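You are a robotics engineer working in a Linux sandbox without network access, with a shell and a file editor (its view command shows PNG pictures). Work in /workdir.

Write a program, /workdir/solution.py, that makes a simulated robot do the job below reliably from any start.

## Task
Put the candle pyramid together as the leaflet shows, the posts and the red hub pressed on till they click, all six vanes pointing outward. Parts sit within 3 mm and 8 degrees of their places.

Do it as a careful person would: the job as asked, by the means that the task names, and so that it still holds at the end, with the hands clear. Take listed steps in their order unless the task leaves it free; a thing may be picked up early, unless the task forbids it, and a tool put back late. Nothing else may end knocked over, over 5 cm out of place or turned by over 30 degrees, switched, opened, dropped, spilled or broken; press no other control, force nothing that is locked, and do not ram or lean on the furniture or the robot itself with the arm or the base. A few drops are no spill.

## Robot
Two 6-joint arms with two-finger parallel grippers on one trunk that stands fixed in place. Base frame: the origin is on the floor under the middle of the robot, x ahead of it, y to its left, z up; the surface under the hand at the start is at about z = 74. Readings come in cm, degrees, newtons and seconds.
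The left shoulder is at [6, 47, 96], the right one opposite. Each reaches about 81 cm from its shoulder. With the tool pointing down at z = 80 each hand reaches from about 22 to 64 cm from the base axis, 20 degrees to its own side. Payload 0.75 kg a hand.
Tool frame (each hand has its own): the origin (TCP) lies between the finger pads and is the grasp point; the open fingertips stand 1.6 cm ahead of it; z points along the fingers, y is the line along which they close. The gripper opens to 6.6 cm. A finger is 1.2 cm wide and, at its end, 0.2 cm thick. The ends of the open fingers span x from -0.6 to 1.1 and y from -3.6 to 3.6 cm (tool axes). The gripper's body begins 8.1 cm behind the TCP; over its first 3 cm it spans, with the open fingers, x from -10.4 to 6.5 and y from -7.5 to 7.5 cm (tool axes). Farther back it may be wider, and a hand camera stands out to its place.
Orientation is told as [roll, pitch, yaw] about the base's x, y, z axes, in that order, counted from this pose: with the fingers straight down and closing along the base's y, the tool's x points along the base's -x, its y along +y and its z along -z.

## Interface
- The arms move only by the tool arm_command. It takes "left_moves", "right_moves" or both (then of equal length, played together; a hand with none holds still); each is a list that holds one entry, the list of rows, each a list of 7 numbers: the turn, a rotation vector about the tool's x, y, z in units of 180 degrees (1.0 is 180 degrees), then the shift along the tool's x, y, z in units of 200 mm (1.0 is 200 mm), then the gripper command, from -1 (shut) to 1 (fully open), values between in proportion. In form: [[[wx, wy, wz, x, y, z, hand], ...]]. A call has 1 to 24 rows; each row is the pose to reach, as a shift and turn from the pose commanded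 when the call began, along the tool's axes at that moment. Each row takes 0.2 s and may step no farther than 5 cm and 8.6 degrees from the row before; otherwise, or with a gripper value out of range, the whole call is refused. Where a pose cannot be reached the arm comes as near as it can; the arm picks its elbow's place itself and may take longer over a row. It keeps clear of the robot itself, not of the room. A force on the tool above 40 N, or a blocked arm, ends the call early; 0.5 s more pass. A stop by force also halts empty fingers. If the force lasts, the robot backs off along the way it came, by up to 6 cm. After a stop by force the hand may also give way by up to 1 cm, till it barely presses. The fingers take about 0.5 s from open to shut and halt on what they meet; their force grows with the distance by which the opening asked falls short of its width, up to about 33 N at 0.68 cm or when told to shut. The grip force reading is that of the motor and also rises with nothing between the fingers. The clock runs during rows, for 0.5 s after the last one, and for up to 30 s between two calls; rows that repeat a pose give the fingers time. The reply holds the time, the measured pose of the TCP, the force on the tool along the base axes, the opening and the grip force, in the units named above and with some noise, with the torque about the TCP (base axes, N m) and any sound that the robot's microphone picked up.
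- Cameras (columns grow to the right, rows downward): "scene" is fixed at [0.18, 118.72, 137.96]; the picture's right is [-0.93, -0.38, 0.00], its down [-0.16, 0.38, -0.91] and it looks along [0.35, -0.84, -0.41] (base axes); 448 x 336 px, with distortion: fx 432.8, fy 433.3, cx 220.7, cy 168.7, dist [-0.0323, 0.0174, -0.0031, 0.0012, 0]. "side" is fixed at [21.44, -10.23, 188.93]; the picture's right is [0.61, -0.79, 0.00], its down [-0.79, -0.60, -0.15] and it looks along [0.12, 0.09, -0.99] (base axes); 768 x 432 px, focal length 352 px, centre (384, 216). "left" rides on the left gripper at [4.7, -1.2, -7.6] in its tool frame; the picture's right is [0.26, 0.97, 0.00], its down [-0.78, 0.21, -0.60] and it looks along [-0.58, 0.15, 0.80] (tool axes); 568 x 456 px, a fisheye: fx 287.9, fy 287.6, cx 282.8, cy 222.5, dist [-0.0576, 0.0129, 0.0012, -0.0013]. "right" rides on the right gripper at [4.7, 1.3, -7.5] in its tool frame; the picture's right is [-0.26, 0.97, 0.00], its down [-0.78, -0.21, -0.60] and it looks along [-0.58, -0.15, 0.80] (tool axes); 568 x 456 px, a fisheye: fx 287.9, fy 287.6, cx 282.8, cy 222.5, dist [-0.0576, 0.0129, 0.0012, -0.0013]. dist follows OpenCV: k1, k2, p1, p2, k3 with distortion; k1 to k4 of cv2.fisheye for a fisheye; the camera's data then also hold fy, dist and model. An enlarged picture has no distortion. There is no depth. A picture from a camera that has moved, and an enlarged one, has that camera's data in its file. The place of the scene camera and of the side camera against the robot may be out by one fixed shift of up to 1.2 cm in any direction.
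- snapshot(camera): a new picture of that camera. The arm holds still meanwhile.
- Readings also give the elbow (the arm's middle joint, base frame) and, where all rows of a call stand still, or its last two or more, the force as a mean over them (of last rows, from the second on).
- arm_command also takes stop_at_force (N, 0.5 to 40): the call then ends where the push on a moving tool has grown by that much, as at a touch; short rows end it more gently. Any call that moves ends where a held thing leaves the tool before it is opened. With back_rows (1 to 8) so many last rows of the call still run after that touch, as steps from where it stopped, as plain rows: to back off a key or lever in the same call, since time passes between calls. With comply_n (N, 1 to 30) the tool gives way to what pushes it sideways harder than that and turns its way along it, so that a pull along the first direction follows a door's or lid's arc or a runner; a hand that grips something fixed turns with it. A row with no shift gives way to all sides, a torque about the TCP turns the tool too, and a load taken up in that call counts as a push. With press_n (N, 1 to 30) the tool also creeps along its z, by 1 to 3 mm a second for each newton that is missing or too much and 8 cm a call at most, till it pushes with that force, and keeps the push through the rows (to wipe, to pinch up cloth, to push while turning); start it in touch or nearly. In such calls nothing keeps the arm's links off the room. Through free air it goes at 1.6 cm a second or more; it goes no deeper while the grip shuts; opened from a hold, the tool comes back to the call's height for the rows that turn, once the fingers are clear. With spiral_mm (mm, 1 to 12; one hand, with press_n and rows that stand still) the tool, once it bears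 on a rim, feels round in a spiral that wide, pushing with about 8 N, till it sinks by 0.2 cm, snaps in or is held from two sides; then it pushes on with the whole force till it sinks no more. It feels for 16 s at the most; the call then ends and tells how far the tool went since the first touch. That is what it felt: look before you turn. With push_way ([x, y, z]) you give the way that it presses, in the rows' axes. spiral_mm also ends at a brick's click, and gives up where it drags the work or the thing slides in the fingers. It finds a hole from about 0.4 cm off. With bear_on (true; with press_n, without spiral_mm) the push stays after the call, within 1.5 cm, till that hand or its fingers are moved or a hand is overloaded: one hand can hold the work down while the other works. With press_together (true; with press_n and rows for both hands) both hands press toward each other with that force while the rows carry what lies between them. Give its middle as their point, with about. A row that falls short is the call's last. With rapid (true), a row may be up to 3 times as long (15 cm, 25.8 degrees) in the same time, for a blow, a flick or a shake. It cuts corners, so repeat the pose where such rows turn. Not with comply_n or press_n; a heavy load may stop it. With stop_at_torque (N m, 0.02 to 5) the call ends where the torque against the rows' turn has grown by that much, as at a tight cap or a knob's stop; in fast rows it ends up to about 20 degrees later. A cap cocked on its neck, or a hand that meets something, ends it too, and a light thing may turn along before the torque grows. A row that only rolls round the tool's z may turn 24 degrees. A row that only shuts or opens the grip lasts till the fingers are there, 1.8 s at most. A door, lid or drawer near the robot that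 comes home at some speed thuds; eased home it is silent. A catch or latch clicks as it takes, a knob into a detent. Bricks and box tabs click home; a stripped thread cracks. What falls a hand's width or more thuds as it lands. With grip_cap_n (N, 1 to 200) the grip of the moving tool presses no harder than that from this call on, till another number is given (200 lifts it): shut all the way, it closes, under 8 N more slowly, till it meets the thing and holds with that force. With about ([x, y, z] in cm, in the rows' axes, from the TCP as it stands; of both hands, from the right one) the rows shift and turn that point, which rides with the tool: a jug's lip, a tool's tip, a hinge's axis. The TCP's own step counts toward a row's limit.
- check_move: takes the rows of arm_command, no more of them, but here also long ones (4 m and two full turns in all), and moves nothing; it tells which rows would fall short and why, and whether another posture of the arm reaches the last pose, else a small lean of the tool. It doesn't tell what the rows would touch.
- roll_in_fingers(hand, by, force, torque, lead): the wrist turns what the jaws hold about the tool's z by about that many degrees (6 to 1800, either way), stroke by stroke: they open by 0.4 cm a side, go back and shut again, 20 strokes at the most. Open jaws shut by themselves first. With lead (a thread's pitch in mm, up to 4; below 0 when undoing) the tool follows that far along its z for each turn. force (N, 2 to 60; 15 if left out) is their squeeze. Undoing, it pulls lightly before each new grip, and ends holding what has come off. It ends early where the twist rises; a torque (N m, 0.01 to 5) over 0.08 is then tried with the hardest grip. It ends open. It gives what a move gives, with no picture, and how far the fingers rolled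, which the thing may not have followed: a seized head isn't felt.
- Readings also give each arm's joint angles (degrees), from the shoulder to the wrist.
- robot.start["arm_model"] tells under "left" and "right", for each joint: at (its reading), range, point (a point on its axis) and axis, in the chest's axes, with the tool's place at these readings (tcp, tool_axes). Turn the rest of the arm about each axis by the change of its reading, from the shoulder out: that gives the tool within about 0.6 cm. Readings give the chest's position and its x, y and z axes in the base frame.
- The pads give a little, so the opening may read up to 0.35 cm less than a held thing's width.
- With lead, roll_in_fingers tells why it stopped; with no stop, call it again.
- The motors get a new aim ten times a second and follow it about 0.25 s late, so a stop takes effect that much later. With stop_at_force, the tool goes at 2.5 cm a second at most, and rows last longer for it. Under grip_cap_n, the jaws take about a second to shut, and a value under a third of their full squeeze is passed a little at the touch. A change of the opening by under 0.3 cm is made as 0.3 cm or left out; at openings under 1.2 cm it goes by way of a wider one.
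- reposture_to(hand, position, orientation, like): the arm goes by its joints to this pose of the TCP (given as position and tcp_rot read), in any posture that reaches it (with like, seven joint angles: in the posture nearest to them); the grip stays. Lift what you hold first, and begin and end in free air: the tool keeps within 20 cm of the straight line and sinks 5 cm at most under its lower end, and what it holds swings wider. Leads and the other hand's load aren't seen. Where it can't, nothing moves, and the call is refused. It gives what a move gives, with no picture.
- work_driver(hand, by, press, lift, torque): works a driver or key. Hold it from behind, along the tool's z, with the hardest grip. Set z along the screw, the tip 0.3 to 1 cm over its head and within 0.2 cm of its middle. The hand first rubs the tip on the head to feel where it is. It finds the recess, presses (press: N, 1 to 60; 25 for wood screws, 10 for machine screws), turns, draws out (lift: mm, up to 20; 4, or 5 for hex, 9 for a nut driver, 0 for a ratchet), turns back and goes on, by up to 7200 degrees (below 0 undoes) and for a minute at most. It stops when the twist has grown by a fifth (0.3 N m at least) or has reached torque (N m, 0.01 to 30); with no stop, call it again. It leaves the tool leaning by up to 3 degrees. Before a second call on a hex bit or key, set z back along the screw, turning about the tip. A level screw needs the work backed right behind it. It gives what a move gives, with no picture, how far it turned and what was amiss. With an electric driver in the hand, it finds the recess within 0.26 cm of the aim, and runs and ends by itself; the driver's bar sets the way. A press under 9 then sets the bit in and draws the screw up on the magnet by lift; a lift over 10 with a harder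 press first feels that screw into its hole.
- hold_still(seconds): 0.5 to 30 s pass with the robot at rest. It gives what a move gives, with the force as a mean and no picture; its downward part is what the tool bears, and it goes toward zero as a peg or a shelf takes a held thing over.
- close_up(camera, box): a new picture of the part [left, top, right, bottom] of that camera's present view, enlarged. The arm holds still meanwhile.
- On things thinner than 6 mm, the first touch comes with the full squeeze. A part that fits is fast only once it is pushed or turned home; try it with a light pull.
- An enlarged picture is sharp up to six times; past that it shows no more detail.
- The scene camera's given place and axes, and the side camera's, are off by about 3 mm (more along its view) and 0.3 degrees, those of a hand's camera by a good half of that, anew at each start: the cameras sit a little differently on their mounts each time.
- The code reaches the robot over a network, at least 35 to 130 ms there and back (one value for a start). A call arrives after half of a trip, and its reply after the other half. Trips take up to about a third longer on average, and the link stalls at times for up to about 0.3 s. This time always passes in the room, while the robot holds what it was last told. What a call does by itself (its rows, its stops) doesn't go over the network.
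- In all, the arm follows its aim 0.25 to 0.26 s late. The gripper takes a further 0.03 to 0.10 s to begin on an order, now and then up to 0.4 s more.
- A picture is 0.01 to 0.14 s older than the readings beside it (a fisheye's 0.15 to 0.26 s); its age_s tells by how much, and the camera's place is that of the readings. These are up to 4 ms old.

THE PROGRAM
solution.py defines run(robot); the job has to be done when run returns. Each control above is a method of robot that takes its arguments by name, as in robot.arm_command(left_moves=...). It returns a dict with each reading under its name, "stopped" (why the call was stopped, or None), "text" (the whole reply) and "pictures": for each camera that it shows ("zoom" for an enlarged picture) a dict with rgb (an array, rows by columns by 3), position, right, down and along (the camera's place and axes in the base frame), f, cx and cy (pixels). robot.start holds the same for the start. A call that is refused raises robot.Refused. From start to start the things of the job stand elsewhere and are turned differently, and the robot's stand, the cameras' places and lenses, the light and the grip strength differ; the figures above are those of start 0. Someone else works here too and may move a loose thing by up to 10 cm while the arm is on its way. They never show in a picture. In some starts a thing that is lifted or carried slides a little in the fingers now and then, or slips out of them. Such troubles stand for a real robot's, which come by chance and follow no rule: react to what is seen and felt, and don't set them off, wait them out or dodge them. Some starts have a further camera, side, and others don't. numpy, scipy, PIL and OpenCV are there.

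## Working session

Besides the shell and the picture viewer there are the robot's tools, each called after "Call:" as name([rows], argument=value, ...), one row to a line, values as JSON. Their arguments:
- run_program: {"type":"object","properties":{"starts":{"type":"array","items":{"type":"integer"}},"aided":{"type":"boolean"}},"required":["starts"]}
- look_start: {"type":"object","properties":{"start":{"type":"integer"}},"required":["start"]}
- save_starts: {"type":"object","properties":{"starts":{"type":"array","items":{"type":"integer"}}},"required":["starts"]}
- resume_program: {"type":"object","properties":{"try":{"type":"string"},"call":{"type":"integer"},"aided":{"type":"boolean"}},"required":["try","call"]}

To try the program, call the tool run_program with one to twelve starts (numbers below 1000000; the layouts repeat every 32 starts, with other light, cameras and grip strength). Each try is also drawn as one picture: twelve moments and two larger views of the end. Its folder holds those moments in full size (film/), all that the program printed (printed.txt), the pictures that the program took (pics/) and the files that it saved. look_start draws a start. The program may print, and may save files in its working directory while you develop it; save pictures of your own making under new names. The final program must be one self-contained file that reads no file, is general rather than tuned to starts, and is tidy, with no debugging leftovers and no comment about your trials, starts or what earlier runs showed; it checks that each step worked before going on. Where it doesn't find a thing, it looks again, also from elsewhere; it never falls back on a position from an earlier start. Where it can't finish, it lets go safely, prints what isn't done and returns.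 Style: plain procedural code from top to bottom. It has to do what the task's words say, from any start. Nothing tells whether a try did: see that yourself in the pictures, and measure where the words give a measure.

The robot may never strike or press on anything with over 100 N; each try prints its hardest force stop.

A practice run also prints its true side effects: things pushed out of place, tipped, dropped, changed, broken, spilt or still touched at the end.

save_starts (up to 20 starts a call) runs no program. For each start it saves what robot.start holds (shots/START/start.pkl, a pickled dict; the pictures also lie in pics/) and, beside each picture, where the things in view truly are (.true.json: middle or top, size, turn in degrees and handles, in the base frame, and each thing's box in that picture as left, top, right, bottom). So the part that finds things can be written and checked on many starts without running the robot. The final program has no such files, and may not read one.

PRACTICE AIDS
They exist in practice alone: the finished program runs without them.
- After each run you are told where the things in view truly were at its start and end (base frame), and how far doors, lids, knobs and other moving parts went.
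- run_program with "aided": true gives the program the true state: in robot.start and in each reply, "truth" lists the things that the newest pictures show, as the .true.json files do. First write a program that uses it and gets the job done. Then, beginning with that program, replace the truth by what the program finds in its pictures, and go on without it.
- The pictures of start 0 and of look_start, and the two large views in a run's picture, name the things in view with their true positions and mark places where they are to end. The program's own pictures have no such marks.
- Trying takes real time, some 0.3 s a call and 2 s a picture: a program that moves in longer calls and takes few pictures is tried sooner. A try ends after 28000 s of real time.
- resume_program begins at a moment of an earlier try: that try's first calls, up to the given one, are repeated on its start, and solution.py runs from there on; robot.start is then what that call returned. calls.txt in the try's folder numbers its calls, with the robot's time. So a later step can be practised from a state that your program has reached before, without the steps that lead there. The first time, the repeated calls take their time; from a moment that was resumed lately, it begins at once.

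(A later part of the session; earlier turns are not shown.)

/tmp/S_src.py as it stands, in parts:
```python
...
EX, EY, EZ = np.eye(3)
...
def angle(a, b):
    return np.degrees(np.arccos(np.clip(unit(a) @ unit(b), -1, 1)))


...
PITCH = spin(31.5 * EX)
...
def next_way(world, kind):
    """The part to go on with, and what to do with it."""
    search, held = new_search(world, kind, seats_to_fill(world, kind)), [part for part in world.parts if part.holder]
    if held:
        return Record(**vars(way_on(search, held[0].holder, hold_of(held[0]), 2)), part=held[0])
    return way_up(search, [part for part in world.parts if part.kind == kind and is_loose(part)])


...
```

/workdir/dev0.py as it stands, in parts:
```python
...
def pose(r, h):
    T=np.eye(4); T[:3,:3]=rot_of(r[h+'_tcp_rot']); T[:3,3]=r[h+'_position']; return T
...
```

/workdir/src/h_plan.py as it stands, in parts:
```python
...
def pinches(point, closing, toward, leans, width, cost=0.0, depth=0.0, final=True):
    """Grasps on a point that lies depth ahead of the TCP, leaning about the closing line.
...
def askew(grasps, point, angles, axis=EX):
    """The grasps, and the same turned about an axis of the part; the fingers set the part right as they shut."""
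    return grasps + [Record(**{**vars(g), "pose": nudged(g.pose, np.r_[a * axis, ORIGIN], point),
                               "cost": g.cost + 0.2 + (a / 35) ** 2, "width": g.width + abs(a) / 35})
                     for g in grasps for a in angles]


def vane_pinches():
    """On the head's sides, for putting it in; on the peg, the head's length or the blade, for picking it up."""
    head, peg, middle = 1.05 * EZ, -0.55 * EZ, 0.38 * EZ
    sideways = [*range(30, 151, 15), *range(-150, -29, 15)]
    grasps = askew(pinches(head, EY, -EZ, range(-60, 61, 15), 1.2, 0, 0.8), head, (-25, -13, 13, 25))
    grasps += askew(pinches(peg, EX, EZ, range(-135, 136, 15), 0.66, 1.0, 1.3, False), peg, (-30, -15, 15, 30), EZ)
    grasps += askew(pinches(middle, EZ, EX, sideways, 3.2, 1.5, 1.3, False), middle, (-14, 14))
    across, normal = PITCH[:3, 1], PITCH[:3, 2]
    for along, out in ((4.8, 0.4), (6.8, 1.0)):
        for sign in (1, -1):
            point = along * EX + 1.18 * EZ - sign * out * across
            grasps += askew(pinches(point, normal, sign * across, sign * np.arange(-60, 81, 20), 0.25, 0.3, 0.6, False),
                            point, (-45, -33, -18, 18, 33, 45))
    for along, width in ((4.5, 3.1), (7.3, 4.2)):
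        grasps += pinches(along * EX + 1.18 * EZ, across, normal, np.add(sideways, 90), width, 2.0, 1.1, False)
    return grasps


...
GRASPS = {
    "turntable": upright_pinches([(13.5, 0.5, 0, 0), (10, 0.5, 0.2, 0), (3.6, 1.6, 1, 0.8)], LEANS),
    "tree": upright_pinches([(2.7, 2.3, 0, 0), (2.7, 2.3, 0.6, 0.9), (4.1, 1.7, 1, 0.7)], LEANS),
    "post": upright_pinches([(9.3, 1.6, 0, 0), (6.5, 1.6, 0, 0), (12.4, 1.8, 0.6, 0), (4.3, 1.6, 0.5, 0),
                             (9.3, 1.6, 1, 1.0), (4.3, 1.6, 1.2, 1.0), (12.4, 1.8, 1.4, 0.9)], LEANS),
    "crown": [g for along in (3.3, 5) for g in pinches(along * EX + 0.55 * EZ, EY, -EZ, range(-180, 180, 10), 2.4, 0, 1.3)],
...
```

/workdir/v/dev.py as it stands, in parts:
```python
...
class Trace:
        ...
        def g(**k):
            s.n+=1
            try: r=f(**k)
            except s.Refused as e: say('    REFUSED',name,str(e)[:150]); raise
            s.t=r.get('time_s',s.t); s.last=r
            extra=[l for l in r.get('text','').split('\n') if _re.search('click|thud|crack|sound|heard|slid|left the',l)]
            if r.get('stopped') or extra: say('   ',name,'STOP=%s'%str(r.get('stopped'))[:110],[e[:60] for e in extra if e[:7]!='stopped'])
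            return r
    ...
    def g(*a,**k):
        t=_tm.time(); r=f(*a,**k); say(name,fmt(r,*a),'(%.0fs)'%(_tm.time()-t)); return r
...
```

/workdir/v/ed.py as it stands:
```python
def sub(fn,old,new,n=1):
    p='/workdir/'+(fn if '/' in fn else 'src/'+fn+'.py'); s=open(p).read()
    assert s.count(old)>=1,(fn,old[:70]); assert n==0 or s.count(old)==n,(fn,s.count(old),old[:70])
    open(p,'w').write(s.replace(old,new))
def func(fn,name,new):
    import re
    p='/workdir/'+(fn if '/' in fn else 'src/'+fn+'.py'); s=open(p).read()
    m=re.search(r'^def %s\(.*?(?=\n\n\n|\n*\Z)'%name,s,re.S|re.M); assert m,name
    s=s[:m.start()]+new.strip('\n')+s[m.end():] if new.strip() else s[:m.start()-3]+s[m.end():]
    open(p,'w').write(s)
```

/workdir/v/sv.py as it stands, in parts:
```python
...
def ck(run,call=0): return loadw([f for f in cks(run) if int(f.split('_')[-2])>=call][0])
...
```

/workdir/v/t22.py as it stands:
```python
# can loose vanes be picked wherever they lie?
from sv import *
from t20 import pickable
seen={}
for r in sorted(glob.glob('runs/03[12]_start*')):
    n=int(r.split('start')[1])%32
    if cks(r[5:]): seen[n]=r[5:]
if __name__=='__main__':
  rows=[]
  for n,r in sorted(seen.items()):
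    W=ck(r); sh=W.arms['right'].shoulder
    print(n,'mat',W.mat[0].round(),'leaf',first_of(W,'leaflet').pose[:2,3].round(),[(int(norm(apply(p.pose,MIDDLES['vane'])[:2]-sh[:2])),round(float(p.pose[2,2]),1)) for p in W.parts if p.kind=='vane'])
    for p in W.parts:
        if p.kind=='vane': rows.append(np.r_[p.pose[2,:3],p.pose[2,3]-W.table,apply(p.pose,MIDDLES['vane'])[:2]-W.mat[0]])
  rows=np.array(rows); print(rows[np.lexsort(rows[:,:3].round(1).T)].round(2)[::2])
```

```bash
cd /workdir && cat > /tmp/e.py <<'EOF'
from ed import *
sub('h_plan.py','''    across, normal = PITCH[:3, 1], PITCH[:3, 2]
''','''    grasps += askew(pinches(1.18 * EZ, EX, -EZ, range(-45, 46, 15), 1.13, 2.5, 2.05, False), 1.6 * EZ, (-15, 15), EY)
    across, normal = PITCH[:3, 1], PITCH[:3, 2]
''')
sub('h_plan.py','''on the peg, the head's length or the blade, for picking it up''','''on the peg, the head's length, its top or the blade, for picking it up''')
EOF
./py /tmp/e.py; ./py v/t23.py 50; cat > /tmp/q.py <<'EOF'
from sv import *
print(len(GRASPS['vane']),sum(g.plain.width==1.13 for g in GRASPS['vane']))
W=ck('032_start9',638); t=time.time(); w=next_way(W,'vane'); print(w.cost,w.part.pose[:3,3],w.grasp.plain.width,w.grasp.width,angle(w.stance.pose[:3,2],-EZ),w.stance.q,time.time()-t)
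EOF
./py /tmp/q.py
```

```text
0 60 ['1/115', '0/129', '1/165']
60 64 ['5/41', '1/53', '2/60']
64 67 ['8/22', '5/29', '2/30']
67 70 ['10/29', '2/19', '3/23']
70 73 ['3/10', '6/13', '3/12']
[[0, 0, 74, -34, 70, 109, 10], [0, 1, 74, -21, 72, 58, 23], [0, 0, 72, -29, 68, 77, 16], [1, 1, 70, -31, 66, 95, 18], [1, 1, 72, -21, 71, 116, 28], [2, 0, 74, -33, 69, 130, 21], [2, 1, 74, -41, 68, 106, 13], [3, 0, 78, -37, 73, 56, 22], [3, 0, 77, -50, 71, 76, 9], [3, 0, 74, -43, 68, 75, 17], [3, 0, 74, -32, 69, 60, 27], [3, 0, 70, -56, 65, 79, 3], [5, 0, 73, -31, 69, 64, 13], [5, 1, 71, -33, 67, 102, 11], [6, 2, 68, -21, 67, 33, 34], [6, 2, 24, -45, 18, 79, 10], [6, 0, 67, -26, 65, 85, 29], [6, 0, 66, -33, 62, 108, 21], [7, 1, 68, -31, 64, 91, 18], [7, 0, 72, -33, 68, 101, 17], [7, 0, 73, -41, 67, 81, 8], [7, 1, 72, -19, 72, 62, 30], [7, 0, 36, -39, 31, -125, 10], [7, 0, 65, -32, 61, 85, 17], [9, 0, 66, -40, 61, 76, 4], [9, 0, 77, -31, 73, 138, 13], [9, 2, 55, -11, 61, -86, 33], [9, 2, 72, -18, 72, 136, 26], [9, 1, 68, -24, 66, 97, 21], [9, 0, 74, -32, 70, 73, 12], [9, 1, 77, -37, 72, 105, 8], [9, 0, 71, -22, 69, 92, 22], [9, 1, 71, -43, 65, 101, 2], [10, 2, 68, -16, 70, 131, 33], [10, 2, 71, -21, 71, -46, 28], [11, 0, 69, -24, 67, -175, 31], [11, 0, 66, -23, 65, -55, 32], [11, 0, 66, -44, 60, 81, 11], [11, 2, 70, -22, 69, -114, 33], [11, 0, 66, -21, 66, -109, 34], [11, 1, 63, -22, 62, 86, 33], [13, 2, 67, -26, 64, 110, 28], [13, 2, 67, -27, 65, 105, 27], [13, 2, 66, -27, 63, 120, 27], [14, 1, 75, -32, 70, 63, 17], [14, 0, 71, -35, 66, 102, 14], [14, 1, 69, -17, 70, -12, 33], [14, 0, 72, -39, 66, 116, 11], [14, 0, 68, -39, 62, 99, 10], [14, 1, 71, -21, 70, 125, 29], [15, 2, 72, -17, 72, 137, 33], [15, 0, 72, -29, 68, 79, 21]]
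49s
782 0Traceback (most recent call last):
  File "/tmp/e.py", line 2, in <module>
    sub('h_plan.py','''    across, normal = PITCH[:3, 1], PITCH[:3, 2]
    ~~~^^^^^^^^^^^^^^^^^^^^^^^^^^^^^^^^^^^^^^^^^^^^^^^^^^^^^^^^^^^^^^^
    ''','''    grasps += askew(pinches(1.18 * EZ, EX, -EZ, range(-45, 46, 15), 1.13, 2.5, 2.05, False), 1.6 * EZ, (-15, 15), EY)
    ^^^^^^^^^^^^^^^^^^^^^^^^^^^^^^^^^^^^^^^^^^^^^^^^^^^^^^^^^^^^^^^^^^^^^^^^^^^^^^^^^^^^^^^^^^^^^^^^^^^^^^^^^^^^^^^^^^^^^^^^^^^^
        across, normal = PITCH[:3, 1], PITCH[:3, 2]
        ^^^^^^^^^^^^^^^^^^^^^^^^^^^^^^^^^^^^^^^^^^^
    ''')
    ^^^^
  File "/workdir/v/ed.py", line 2, in sub
    p='/workdir/'+(fn if '/' in fn else 'src/'+fn+'.py'); s=open(p).read()
                                                            ~~~~^^^
FileNotFoundError: [Errno 2] No such file or directory: '/workdir/src/h_plan.py.py'
Traceback (most recent call last):
  File "/tmp/q.py", line 3, in <module>
    W=ck('032_start9',638); t=time.time(); w=next_way(W,'vane'); print(w.cost,w.part.pose[:3,3],w.grasp.plain.width,w.grasp.width,angle(w.stance.pose[:3,2],-EZ),w.stance.q,time.time()-t)
                                                                              ^^^^^^
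AttributeError: 'Record' object has no attribute 'part'
```

```bash
cd /workdir && wc -l src/*.py && cat src/e_move.py
```

```text
    35 src/a2_paint.py
   152 src/a_geom.py
   148 src/b_shape.py
   166 src/c_fit.py
   121 src/d_parts.py
   268 src/e_move.py
    45 src/f_calib.py
   154 src/g_room.py
   150 src/h2_ways.py
   120 src/h_plan.py
   174 src/i2_find.py
   115 src/i_see.py
    83 src/j_act.py
   110 src/k_do.py
   234 src/l_place.py
   155 src/n_survey.py
   130 src/o_mend.py
   108 src/p_job.py
  2468 total


# ------------------------------------------------------------- moving an arm

FULL_OPENING = 6.6
SAG = np.array([0.0, 0.14, 0.16, 0.3, 0.3, 0.0])
BAND = np.array([0.33, 0.7, 0.55, 0.22, 0.2, 0.33])
CREEP = np.array([0.1, 0.05, 0.18, 0.35, 0.3, 0.2])
COMPLIANCE = np.array([1.33, 0.216, 0.252, 5.5, 1.54, 5.5])
PLAY = np.array([0.0, 0.0, 0.0, 3.0, 4.0, 3.0])
SCATTER = np.array([0.06, 0.1, 0.15, 0.12, 0.14, 0.14])


def new_arm(robot, side):
    arm = Record(robot=robot, side=side, shoulder=np.array(robot.start["arm_model"][side]["point"][1])
                 + robot.start["chest position"], lens=robot.start["pictures"][side], offsets=np.zeros(6),
                 signs=np.array([-1, 1, 1, -1, 1, -1]) if side == "left" else np.ones(6),
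                 habits=[], aim=None, reply=None, clicks=0, span=FULL_OPENING, load=None, gains=np.ones(3, np.float32))
    take_reading(arm, robot.start)
    arm.given_mount = inv(arm.read) @ camera_pose(arm.lens)
    arm.mount = arm.given_mount
    arm.rest = easiest_postures(arm.shoulder, frame([28, 1.05 * arm.shoulder[1], 107], DOWN))[0]
    return arm


def camera_pose(picture):
    u, _, v = np.linalg.svd(np.stack([picture["right"], picture["down"], picture["along"]], 1))
    return frame(picture["position"], u @ v)


def corrected(arm, T, q, offsets):
    """Where the tool truly is when it reads T at the joint angles q."""
    return links(arm.shoulder, q + offsets)[2] @ inv(links(arm.shoulder, q)[2]) @ T


def take_reading(arm, reply):
    side = arm.side
    R = Rotation.from_euler("xyz", reply[side + "_tcp_rot"], degrees=True).as_matrix() @ DOWN
    arm.read = frame(reply[side + "_position"], R)
    arm.joints = np.delete(reply[side + "_joint angles"], 2) * arm.signs
    arm.pose = corrected(arm, arm.read, arm.joints, arm.offsets)
    arm.q = nearest_posture(arm, arm.pose, arm.joints + arm.offsets)
    if arm.q is None or abs(arm.q - arm.joints - arm.offsets).max() > 1:
        arm.q = arm.joints + arm.offsets
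    arm.opening, arm.force = reply[side + "_opening"], np.array(reply[side + "_force"])
    if reply is not arm.reply:
        listen(arm, reply)
    arm.reply = reply


def listen(arm, reply):
    """Counts the parts that are heard to click in, less those that are heard to come out."""
    heard = " ".join(line for line in reply.get("text", "").splitlines() if line.startswith("heard"))
    arm.clicks += heard.count("snap") - heard.count("pop")


def nearest_posture(arm, T, like):
    reaching = [q for q in postures(arm.shoulder, T) if np.isfinite(q[0])]
    return min(reaching, key=lambda q: abs(q - like).max(), default=None)


def torques(arm, q, point, force):
    """The joint torques (N m) of a force at a point of the hand."""
    return np.degrees(force @ jacobian(arm, q, point)[:3]) / 100


def sag(arm, q):
    """How far the arm's weight turns each joint past its command."""
    elbow, wrist, T, _ = links(arm.shoulder, q)
    weight = torques(arm, q, apply(T, [-1, 0, -12]), -9 * EZ)
    weight[:3] += torques(arm, q, (elbow + wrist) / 2, -7 * EZ)[:3]
    weight[:2] += torques(arm, q, (arm.shoulder + elbow) / 2, -8 * EZ)[:2]
    return SAG * weight


def settled(q, target, band):
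    """Where joints with friction come to rest."""
    q = np.clip(q, target - band, target + band)
    return q + CREEP * (target - q)


def frictions(arm, q, count=30):
    """Likely values of each joint's further sag and dead band near a posture, from the latest moves."""
    draws = np.random.default_rng(0).normal(size=(2, 1500, 1))
    extra, band = 0.35 * draws[0] * np.ones(6), BAND * np.exp(0.25 * draws[1])
    doubt = np.zeros_like(extra)
    for age, (before, target, after) in enumerate(arm.habits[:-15:-1]):
        spread_ = SCATTER ** 2 * (1 + 0.35 * age) + (0.012 * norm(after - q)) ** 2
        doubt += 2.5 * np.log1p((settled(before, target + extra, band) - after) ** 2 / spread_ / 4)
    shares = np.cumsum(np.exp(doubt.min(0) - doubt), 0)
    picks = np.stack([np.searchsorted(s, (np.arange(count) + 0.5) / count * s[-1]) for s in shares.T], 1)
    return np.take_along_axis(extra, picks, 0), np.take_along_axis(band, picks, 0)


def note_habit(arm, before):
    arm.habits.append((before, arm.aim + arm.offsets + sag(arm, arm.q), arm.q))


def grip_value(span):
    return float(np.clip(2 * span / FULL_OPENING - 1, -1, 1))


def command(arm, control, **arguments):
    """Calls a control that moves the arm, and takes its readings. Returns why it stopped or was refused, or None."""
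    try:
        take_reading(arm, control(**arguments))
    except arm.robot.Refused as refusal:
        return f"refused: {refusal}"
    return arm.reply["stopped"]


def anchor(arm, q=None):
    """Gives the arm a command in absolute terms, so that the commanded pose is known. Returns why it stopped, or None."""
    q = arm.q if q is None else q
    aim = q - arm.offsets - sag(arm, q)
    T = links(arm.shoulder, aim)[2]
    angles = Rotation.from_matrix(T[:3, :3] @ DOWN).as_euler("xyz", degrees=True)
    stop = command(arm, arm.robot.reposture_to, hand=arm.side, position=T[:3, 3].tolist(), orientation=angles.tolist(),
                   like=np.insert(aim * arm.signs, 2, 0.0).tolist())
    arm.aim = arm.q - arm.offsets - sag(arm, arm.q) if stop else aim
    return stop


def send(arm, aims, span=None):
    """Plays commanded joint angles, one row each. Returns why it stopped, or None."""
    arm.span = arm.span if span is None else span
    while aims:
        back, rows = inv(links(arm.shoulder, arm.aim)[2]), []
        for aim in aims[:24]:
            step = back @ links(arm.shoulder, aim)[2]
            row = np.r_[turn_of(step) / 180, step[:3, 3] / 20]
            if rows and norm(row[:3] - rows[-1][:3]) * 180 > 8.5:
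                break
            rows.append([*row.tolist(), grip_value(arm.span)])
        stop = command(arm, arm.robot.arm_command, **{arm.side + "_moves": [rows]})
        arm.aim, aims = None if stop else aims[len(rows) - 1], aims[len(rows):]
        if stop:
            return stop
    return None


def spread(arm, aims, pace):
    """The commands with rows put in between, so that no row goes farther than the pace."""
    rows, last = [], arm.aim
    for aim in aims:
        shares = np.linspace(0, 1, int(abs(aim - last).max() / 3) + 2)
        poses = [links(arm.shoulder, last + share * (aim - last))[2] for share in shares]
        lengths = np.cumsum([0] + [max(norm(B[:3, 3] - A[:3, 3]) / pace, norm(turn_of(inv(A) @ B)) / 7.6,
                                       abs(aim - last).max() * shares[1] / 10, 1e-9)
                                   for A, B in zip(poses, poses[1:])])
        marks = np.linspace(0, lengths[-1], int(lengths[-1]) + 2)[1:]
        rows += [last + share * (aim - last) for share in np.interp(marks, lengths, shares)]
        last = aim
    return rows


def follow(arm, path, pace=3.5, rest=2, span=None, free=True):
    """Moves through true joint angles, allowing for sag and friction."""
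    if arm.aim is None:
        anchor(arm)
    extra, band = (values.mean(0) for values in frictions(arm, path[-1]))
    drag, aims = band * (1 - CREEP), []
    pull = np.clip((arm.aim + arm.offsets + sag(arm, arm.q) + extra - arm.q) / drag, -1, 1)
    before = arm.q
    for last, q in zip([arm.q, *path], path):
        before = np.where((q - last) * pull < 0, last, before)
        pull = np.where(abs(q - last) > 0.04, np.sign(q - last), pull)
        aims.append(q - arm.offsets - sag(arm, q) - extra + pull * drag)
    rows = spread(arm, aims, pace)
    stop = send(arm, rows + rows[-1:] * rest, span)
    short = inv(arm.pose) @ links(arm.shoulder, path[-1])[2]
    if stop or norm(short[:3, 3]) > 3 or norm(turn_of(short)) > 9 or abs(arm.q - path[-1]).max() > 30:
        arm.aim = None
        return stop or "fell short"
    if free and rest:
        note_habit(arm, before)
    return None


def jacobian(arm, q, point):
    """The shift of a point of the hand and the hand's turn for a degree of each joint."""
    elbow, wrist, _, axes = links(arm.shoulder, q)
    levers = point - np.array([arm.shoulder, arm.shoulder, elbow, wrist, wrist, wrist])
    return np.vstack([np.radians(np.cross(axes, levers)).T, axes.T])


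def steer(arm, point, shift, free=True, weights=(1, 1, 0.4)):
    """Shifts a point of the hand by a few millimetres, with the command that friction likeliest turns into that."""
    if arm.aim is None:
        anchor(arm)
    extra, band = frictions(arm, arm.q)
    commanded, before = links(arm.shoulder, arm.aim)[2], arm.q
    rates, effect = inv(jacobian(arm, arm.aim, commanded[:3, 3]))[:, :3], jacobian(arm, before, point)[:3]
    target, step = arm.aim + arm.offsets + sag(arm, before) + extra, np.array(shift, float)
    for width in (0.6, 0.25, 0.1, 0.04):
        steps = step + np.vstack([ORIGIN, np.random.default_rng(1).normal(0, width, (250, 3))])
        miss = (settled(before, target + (steps @ rates.T)[:, None], band) - before) @ effect.T - shift
        step = steps[np.argmin(((miss * weights) ** 2).sum(2).mean(1) + 0.004 * (steps ** 2).sum(1))]
    aim = nearest_posture(arm, shifted(commanded, step), arm.aim)
    stop = "out of reach" if aim is None else send(arm, [aim] * 3)
    if free and not stop:
        note_habit(arm, before)
    return stop


def push_down(arm, start, point, force, aside=ORIGIN):
    """Pushes down at a point of the hand that rested at the posture start, with a command shifted aside."""
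    if arm.aim is None:
        anchor(arm)
    extra, band = (values.mean(0) for values in frictions(arm, start))
    load = torques(arm, start, point, -force * EZ)
    given = np.clip((arm.q - start) * np.sign(load), 0, PLAY)
    aim = start - arm.offsets - sag(arm, start) - extra + COMPLIANCE * load + (band + given) * np.tanh(load / 0.3)
    aim[:3] += np.linalg.solve(jacobian(arm, start, point)[:3, :3], aside)
    return send(arm, spread(arm, [aim], 0.5) + [aim] * 2)


def straight_path(arm, start, T, step=1.5):
    """Joint angles along the straight way from the posture start to T, or None."""
    A = links(arm.shoulder, start)[2]
    count = int(max(norm(T[:3, 3] - A[:3, 3]) / step, norm(turn_of(inv(A) @ T)) / (3 * step))) + 1
    path = [start]
    for k in range(count):
        q = nearest_posture(arm, between(A, T, (k + 1) / count), path[-1])
        if q is None or abs(q - path[-1]).max() > 40:
            return None
        path.append(q)
    return path[1:]


def set_fingers(arm, span, rows):
    if arm.aim is None:
        anchor(arm)
    return send(arm, [arm.aim] * rows, span)


# --------------------------------------------------------------- taking pictures

def fisheye_pixels(lens, local):
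    off = np.hypot(local[:, 0], local[:, 1])
    theta = np.arctan2(off, local[:, 2])
    bent = theta * (1 + sum(k * theta ** (2 * n + 2) for n, k in enumerate(lens["dist"])))
    return local[:, :2] * (bent / np.maximum(off, 1e-9))[:, None] * [lens["f"], lens["fy"]] + [lens["cx"], lens["cy"]]


def look(arm, points=None, margin=18):
    """An enlarged picture from the hand's camera that takes in the points."""
    size = np.array(arm.lens["rgb"].shape[1::-1])
    middle, half = np.array([size[0] / 2, 160]), 150
    if points is not None:
        pixels = fisheye_pixels(arm.lens, apply(inv(arm.pose @ arm.mount), np.atleast_2d(points)))
        low, high = (np.clip(p, [70, 0], size - [70, 60]) for p in (pixels.min(0) - margin, pixels.max(0) + margin))
        middle, half = (low + high) / 2, np.clip((high - low).max() / 2, 40, 165)
    middle = np.clip(middle, half, size - half)
    box = np.r_[middle - half, middle + half].round().astype(int)
    reply = arm.robot.close_up(camera=arm.side, box=box.tolist())
    listen(arm, reply)
    picture = reply["pictures"]["zoom"]
    view = view_of(picture, arm.gains)
    view.arm, view.joints, view.opening = arm, arm.joints, arm.opening
    view.read = camera_pose(picture) @ inv(arm.given_mount)
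    locate(view)
    return view


def locate(view):
    view.tool = corrected(view.arm, view.read, view.joints, view.arm.offsets)
    view.pose = view.tool @ view.arm.mount
```

```bash
cd /workdir && cat src/k_do.py src/l_place.py
```

```text
# ------------------------------------------------------ gripping and handing over

EMPTY, BEARING_FORCE = 0.04, 16


def settle(arm, point, tolerance=0.15):
    """Steers the TCP to a point, or till the fingers bear on something. Returns how far off it stays."""
    for _ in range(3):
        if norm(point - arm.pose[:3, 3]) > tolerance and arm.force[2] < BEARING_FORCE:
            if steer(arm, arm.pose[:3, 3], point - arm.pose[:3, 3], weights=(1, 1, 1)):
                return np.inf
    return norm(point - arm.pose[:3, 3])


def reach_for(world, arm, part, grasp, q):
    """Brings the open fingers round a part, by sight.

    Returns None, or its pose as this hand sees it: without and with a round part's turn about its axis."""
    T, start, views = links(arm.shoulder, q)[2], pose_of(part), []
    make_way(world, arm, q)
    if not go(world, arm, nearest_posture(arm, backed(T, BACK), q), open_span(grasp.width)):
        return None
    slack = (4, 4, 4, 0.6, 0.6, 0.6) if part.holder else (4, 4, 6, 1, 1, 0.3)
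    for back, search, widest in ((1.8, 2.5, 60 * (part.kind in SYMMETRY)), (0, 0, 0)):
        views.append(look_at(arm, part))
        found = refit(world, views, part, slack, search, widest)
        if not found.sure or is_loose(part) and overlaps(part.kind, found.pose, [p for p in world.parts if p is not part]):
            part.lost = not part.holder
            return None
        believe(world, part, found.pose)
        goal = motion_of(part.kind, start, found.pose) @ T
        if norm(goal[:3, 3] - T[:3, 3]) > 2 or norm(turn_of(inv(T) @ goal)) > 20:
            return None
        if glide(arm, backed(goal, back), 0.8 + back / 3) or not back and settle(arm, goal[:3, 3]) > 0.7:
            glide(arm, backed(arm.pose, BACK / 2), 1.0, free=False)
            return None
    return motion_of(part.kind, start, found.pose) @ start, found.pose


def shut_on(arm, grasp, seen):
    """Shuts the fingers. Returns where that leaves the part in them, or None if they hold nothing of its width."""
    set_fingers(arm, 0, 5)
    if not max(0.6 * grasp.plain.width - 0.75, EMPTY) <= arm.opening < grasp.plain.width + 0.5:
        return None
    plain, grip = inv(grasp.shut) @ grasp.pose @ inv(arm.pose) @ np.array(seen)
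    return shifted(grip, -(plain @ grasp.shut)[1, 3] * EY)


def take_hold(arm, part, grasp, grip):
    part.holder, part.grip, part.grasp, arm.load = arm, grip, grasp, part


def let_go(arm):
    """Opens the fingers a little and draws them back."""
    set_fingers(arm, open_span(max(arm.opening, 0.3), 1.4), 4)
    for back in (BACK, BACK / 2):
        if glide(arm, backed(arm.pose, back), 1.0) != "out of reach":
            break


def still_held(world, arm):
    """Checks by the opening and by sight that the hand has its part, and how."""
    part = arm.load
    seen = see_hold(world, arm, [look_at(arm, part)])
    if arm.opening < (EMPTY if part.grasp.plain.width < 1 else 0.3) and not (seen and part.kind == "vane"):
        part.pose, part.holder, part.lost, arm.load = pose_of(part), None, True, None
    return arm.load is part


def pick(world, part, way):
    arm, grasp = way.arm, way.grasp
    seen = reach_for(world, arm, part, grasp, way.stance.q)
    if seen is None:
        return False
    grip = shut_on(arm, grasp, seen)
    if grip is None:
        part.lost = True
        let_go(arm)
        return False
    take_hold(arm, part, grasp, grip)
    glide(arm, shifted(arm.pose, 3.5 * EZ), 1.0, free=False)
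    return True


def hand_over(world, part, way):
    giver, taker = part.holder, other_arm(world, part.holder)
    make_way(world, giver, way.meeting.giving)
    if not go(world, giver, way.meeting.giving):
        return False
    seen = reach_for(world, taker, part, way.grasp, way.meeting.taking)
    if seen is None:
        return False
    grip = shut_on(taker, way.grasp, seen)
    if grip is None:
        let_go(taker)
        return False
    giver.load = None
    take_hold(taker, part, way.grasp, grip)
    let_go(giver)
    return True


def hold_of(part):
    """The grasp as it is by the last measurement."""
    G = inv(part.grip)
    hold = Record(pose=G, shut=G, width=max(part.holder.opening, 0.2) + 0.2, final=part.grasp.final)
    hold.plain = hold
    return hold


# ---------------------------------------------------------- putting a part in

def landmark(world, kind):
    """What shows where a seat is. The shaft is too thin for that, but it stands in the middle of the base."""
    return first_of(world, "base" if kind == "hub" else STEPS[kind].parent)


def seat_pose(world, kind, seat, mark_pose=None):
    T = pose_of(first_of(world, STEPS[kind].parent)) @ seat
    return T if mark_pose is None else mark_pose @ inv(pose_of(landmark(world, kind))) @ T


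def look_at_seat(world, arm, part):
    return look(arm, np.vstack([corners_of(landmark(world, part.kind)),
                                apply(pose_of(part), [ORIGIN, 1.5 * MIDDLES[part.kind]])]), 20)


def see_seat(world, part, seat, arms, widest):
    """Sees a held part and its seat together. Returns the pose that it is to take as its hand reckons, or None."""
    mark, slack = landmark(world, part.kind), (0.8, 0.8, 6, 0.5, 0.5, 0.4)
    views = [look_at_seat(world, arm, part) for arm in arms]
    fits = (refit(world, [view], mark, slack, 2.0, widest * (mark.kind != "base")) for view in views[::-1])
    found = next((found for found in fits if found.sure), None)
    if not found:
        mark.lost = True
        return None
    believe(world, mark, found.pose)
    below, above = guess_for(world, views, mark, slack), guess_for(world, views, part, HOLD_SLACK)
    fit(views, [below, above], view_slack=(1, 1, 1, 0.3, 0.3, 0.3))
    if above.score < 0.2:
        return None
    part.grip = inv(part.holder.pose) @ above.pose
    return motion_of(part.kind, above.pose, seat_pose(world, part.kind, seat, below.pose)) @ above.pose


def see_amiss(world, part, seat, arms):
    """Sees how a part lies in its seat, since under load the hand is not where it reads.

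    Returns its pose, how far its tip is off, less what a wrong depth in the picture explains, and its lean; or None."""
    mark, tip = landmark(world, part.kind), tip_of(part.kind)
    for arm in arms[::-1]:
        views = [look_at_seat(world, arm, part)]
        below = refit(world, views, mark, (3, 3, 6, 1, 1, 1), 2.0)
        above = refit(world, views, part, HOLD_SLACK if part.holder is arm else (5, 5, 5, 0.6, 0.6, 0.6), 1.2)
        if below.sure and above.sure:
            goal = motion_of(part.kind, above.pose, seat_pose(world, part.kind, seat, below.pose)) @ above.pose
            off, sight = apply(above.pose, tip) - apply(goal, tip), unit(goal[:3, 3] - views[0].pose[:3, 3])
            height = off[2] - sight[2] * (off[:2] @ sight[:2]) / (sight[:2] @ sight[:2] + 0.3)
            return Record(pose=above.pose, aside=off * [1, 1, 0], height=height, lean=norm(turn_of(inv(goal) @ above.pose)))
    return None


def tip_of(kind):
    """The point of a part that enters first."""
    return -STEPS[kind].depth * EZ * (kind not in ("crown", "hub", "candle"))


def step_to(part, goal, height, free=True):
    """Steers the part's tip to a height over its place. Returns what is then amiss."""
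    tip = tip_of(part.kind)
    aim = apply(goal, tip + height * EZ)
    steer(part.holder, apply(pose_of(part), tip), aim - apply(pose_of(part), tip), free)
    return apply(pose_of(part), tip) - aim


def lower_in(part, goal):
    """Brings the tip close over its hole, and then half a centimetre into it."""
    depth = STEPS[part.kind].depth
    for height in (depth + 0.5, depth + 0.25):
        miss = step_to(part, goal, height)
    for _ in range(4):
        if norm(miss[:2]) > (0.05 if part.kind in ("vane", "hub") else 0.08) or miss[2] > 0.2:
            miss = step_to(part, goal, depth + 0.15)
    step_to(part, goal, depth - 0.15, False)
    if 0.05 < step_to(part, goal, depth - 0.55, False)[2] < 0.45:
        step_to(part, goal, depth - 0.8, False)


def hover(part, goal, height, free=True):
    return glide(part.holder, goal @ frame(height * EZ) @ inv(part.grip), 0.7, free=free)


def watch_seat(world, arm, part, seat):
    """Takes a hand's camera to where it sees the part go in."""
    depth = STEPS[part.kind].depth
    around_tip = [polar(0.9, a, z) for a in (0, 120, 240) for z in (depth + 0.1, depth + 0.8)] + tip_of(part.kind)
    return watch(world, arm, apply(seat_pose(world, part.kind, seat), around_tip), 15 if part.kind == "hub" else 28, shown=[part])


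def enter(world, part, seat, arms):
    """Tries till the part's tip is seen to be in its hole. Returns the pose that it is to take, or None."""
    kind, depth = part.kind, STEPS[part.kind].depth
    for attempt in range(5):
        goal = see_seat(world, part, seat, arms, 180 if attempt == 0 else 10)
        if goal is not None and attempt == 0:
            goal = None if hover(part, goal, HOVER[kind]) else see_seat(world, part, seat, arms, 0)
        if goal is not None and kind == "crown":
            for height in np.arange(pose_of(part)[2, 3] - goal[2, 3] - 0.5, 2.3, -0.5):
                step_to(part, goal, height)
            goal = see_seat(world, part, seat, arms, 0)
        if goal is None:
            return None
        lower_in(part, goal)
        seen = see_amiss(world, part, seat, arms)
        if seen and seen.height < depth - 0.35 and norm(seen.aside) < 0.8:
            return goal
        if part.holder.opening < EMPTY or hover(part, goal, depth + 1.1, False):
            return None
    return None


def press_home(world, part, arm, arms):
    """Pushes harder and harder till something is heard.

    The hub is kept in the middle by sight: a shaft that leans on the crown would lever the posts out."""
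    start, clicks, aside, point = arm.q, arm.clicks, np.zeros(3), arm.pose[:3, 3]
    foot = np.r_[pose_of(part)[:2, 3], point[2]] if part.kind in CLICKING else point
    for force in range(5, 30, 3):
        if push_down(arm, start, foot, force, aside) or arm.clicks != clicks or norm(arm.pose[:3, 3] - point) > 2.5:
            break
        seen = part.kind == "hub" and see_amiss(world, part, STEPS["hub"].seats[0], arms)
        if seen:
            aside = np.clip(aside - seen.aside, -1.2, 1.2)
    push_down(arm, np.r_[arm.q[:3], start[3:]], foot, 0)


def place(world, part, way):
    """Puts the held part in, presses it home, lets go and checks how it sits."""
    arm, kind = part.holder, part.kind
    make_way(world, arm, way.stance.q)
    above = (nearest_posture(arm, shifted(way.stance.pose, (HOVER[kind] + more) * EZ), way.stance.q) for more in (1.3, 0))
    if not go(world, arm, next(q for q in above if q is not None)):
        return False
    helper, clicks = other_arm(world, arm), arm.clicks
    arms = [arm, helper] if watch_seat(world, helper, part, way.seat) else [arm]
    goal = enter(world, part, way.seat, arms)
    if goal is None:
        if arm.pose[2, 3] < way.stance.pose[2, 3] + HOVER[kind]:
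            glide(arm, shifted(arm.pose, HOVER[kind] * EZ), 0.7, free=False)
        return False
    for height in (0.25, 0.05) if kind in CLICKING else (0.2, -0.05, -0.25):
        step_to(part, goal, height, False)
    for _ in range(2):
        if kind in CLICKING and arm.clicks <= clicks:
            press_home(world, part, arm, arms)
    part.pressed = int(arm.clicks > clicks)
    part.seat = way.seat @ spin(turn_of(inv(seat_pose(world, kind, way.seat)) @ goal)[2] * (kind in ROUND) * EZ)
    part.parent, part.holder, arm.load = first_of(world, STEPS[kind].parent), None, None
    let_go(arm)
    return part.pressed or sits_well(world, part, arms)


def is_home(kind, aside, height, lean):
    """Whether a part sits in its seat; one that has to click may still lack its last push."""
    return aside < 0.9 and height < (0.5 if kind in CLICKING else 0.27) and lean < 12


def sits_well(world, part, arms):
    """Looks at a part that was put in, if need be from elsewhere. One that is not home counts as loose again."""
    seen = None
    for arm in [None] + free_arms(world, pose_of(part)[:3, 3]):
        if arm is None or watch_seat(world, arm, part, part.seat):
            seen = see_amiss(world, part, part.seat, [arm] if arm else arms) or seen
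            if seen and is_home(part.kind, norm(seen.aside), seen.height, seen.lean):
                return True
    for rider in riders(world, part)[::-1]:
        rider.pose, rider.parent, rider.lost = pose_of(rider), None, True
    part.pose, part.parent, part.lost = seen.pose if seen else pose_of(part), None, not seen
    return False


# ------------------------------------------------- turning the rotor or the base

def arc(part, T, by):
    """The tool's poses as it turns a part about its upright axis."""
    return [nudged(T, np.r_[a * EZ, ORIGIN], pose_of(part)[:3, 3]) for a in np.linspace(0, by, int(abs(by) / 4) + 2)[1:]]


def arc_path(arm, part, q, by):
    path = [q]
    for T in arc(part, links(arm.shoulder, q)[2], by):
        path.append(nearest_posture(arm, T, path[-1]))
        if path[-1] is None or abs(path[-1] - path[-2]).max() > 20 or abs(path[-1][4]) < 10:
            return None
    return path[1:]


def way_round(world, part, by):
    """The hand and the grasp with which to turn a part."""
    rotor = part if part.kind == "base" else first_of(world, "turntable")
    room, still = room_of(world), room_of(world, [rotor] + riders(world, rotor))
    spots = [s @ t for s in (ring(8.8, 0, 3, 60) if part.kind == "base" else [np.eye(4)]) for t in spins(part.kind)]
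    grasps = [turned_grasp(g, spot) for g in HANDLES[part.kind] for spot in spots]
    starts = pose_of(part) @ np.array([g.pose for g in grasps])
    ends = nudged(np.eye(4), np.r_[by * EZ, ORIGIN], pose_of(part)[:3, 3]) @ starts
    best = Record(cost=np.inf)
    for arm in [arm for arm in world.arms.values() if not arm.load]:
        q, costs = easiest_postures(arm.shoulder, starts)
        costs = costs + easiest_postures(arm.shoulder, ends)[1] + [g.cost for g in grasps]
        for k in np.argsort(costs):
            if costs[k] >= best.cost:
                break
            span, path = open_span(grasps[k].width), arc_path(arm, part, q[k], by)
            if path and all(arm_gap(still, arm, step, span) > 0.8 for step in path[::2]):
                cost = costs[k] + stance_cost(room, arm, q[k], span, 0) + stance_cost(still, arm, path[-1], span, 0)
                if cost < best.cost:
                    best = Record(cost=cost, arm=arm, grasp=grasps[k], q=q[k], by=by)
    return best


def swing(world, part, by):
    """Turns the base, the turntable or the hub by that much, or by as much of it as one stroke allows."""
    ways = [way_round(world, part, stroke) for stroke in {by, *np.clip(by, [-70, -45, -25], [70, 45, 25])}]
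    way = min(ways, key=lambda w: w.cost - abs(getattr(w, "by", 0)) / 12)
    if np.isinf(way.cost):
        return False
    arm = way.arm
    if reach_for(world, arm, part, way.grasp, way.q) is None:
        return False
    set_fingers(arm, 0, 5)
    path = arc_path(arm, part, arm.q, way.by)
    turned_round = arm.opening > EMPTY and path is not None and not follow(arm, path, 1.5, free=False)
    if turned_round:
        turn_in_mind(world, part, way.by)
    let_go(arm)
    if part.kind == "base":
        watch(world, arm, apply(part.pose, BASE_RIM), 60, (32, 38), [part])
    found = refit(world, [look_at(arm, part)], part, (1, 1, 8, 0.6, 0.6, 0.4), 4.0 if part.kind == "base" else 2.0, 60)
    part.lost = found.score < 0.4
    if not part.lost:
        believe(world, part, found.pose)
    return turned_round
```

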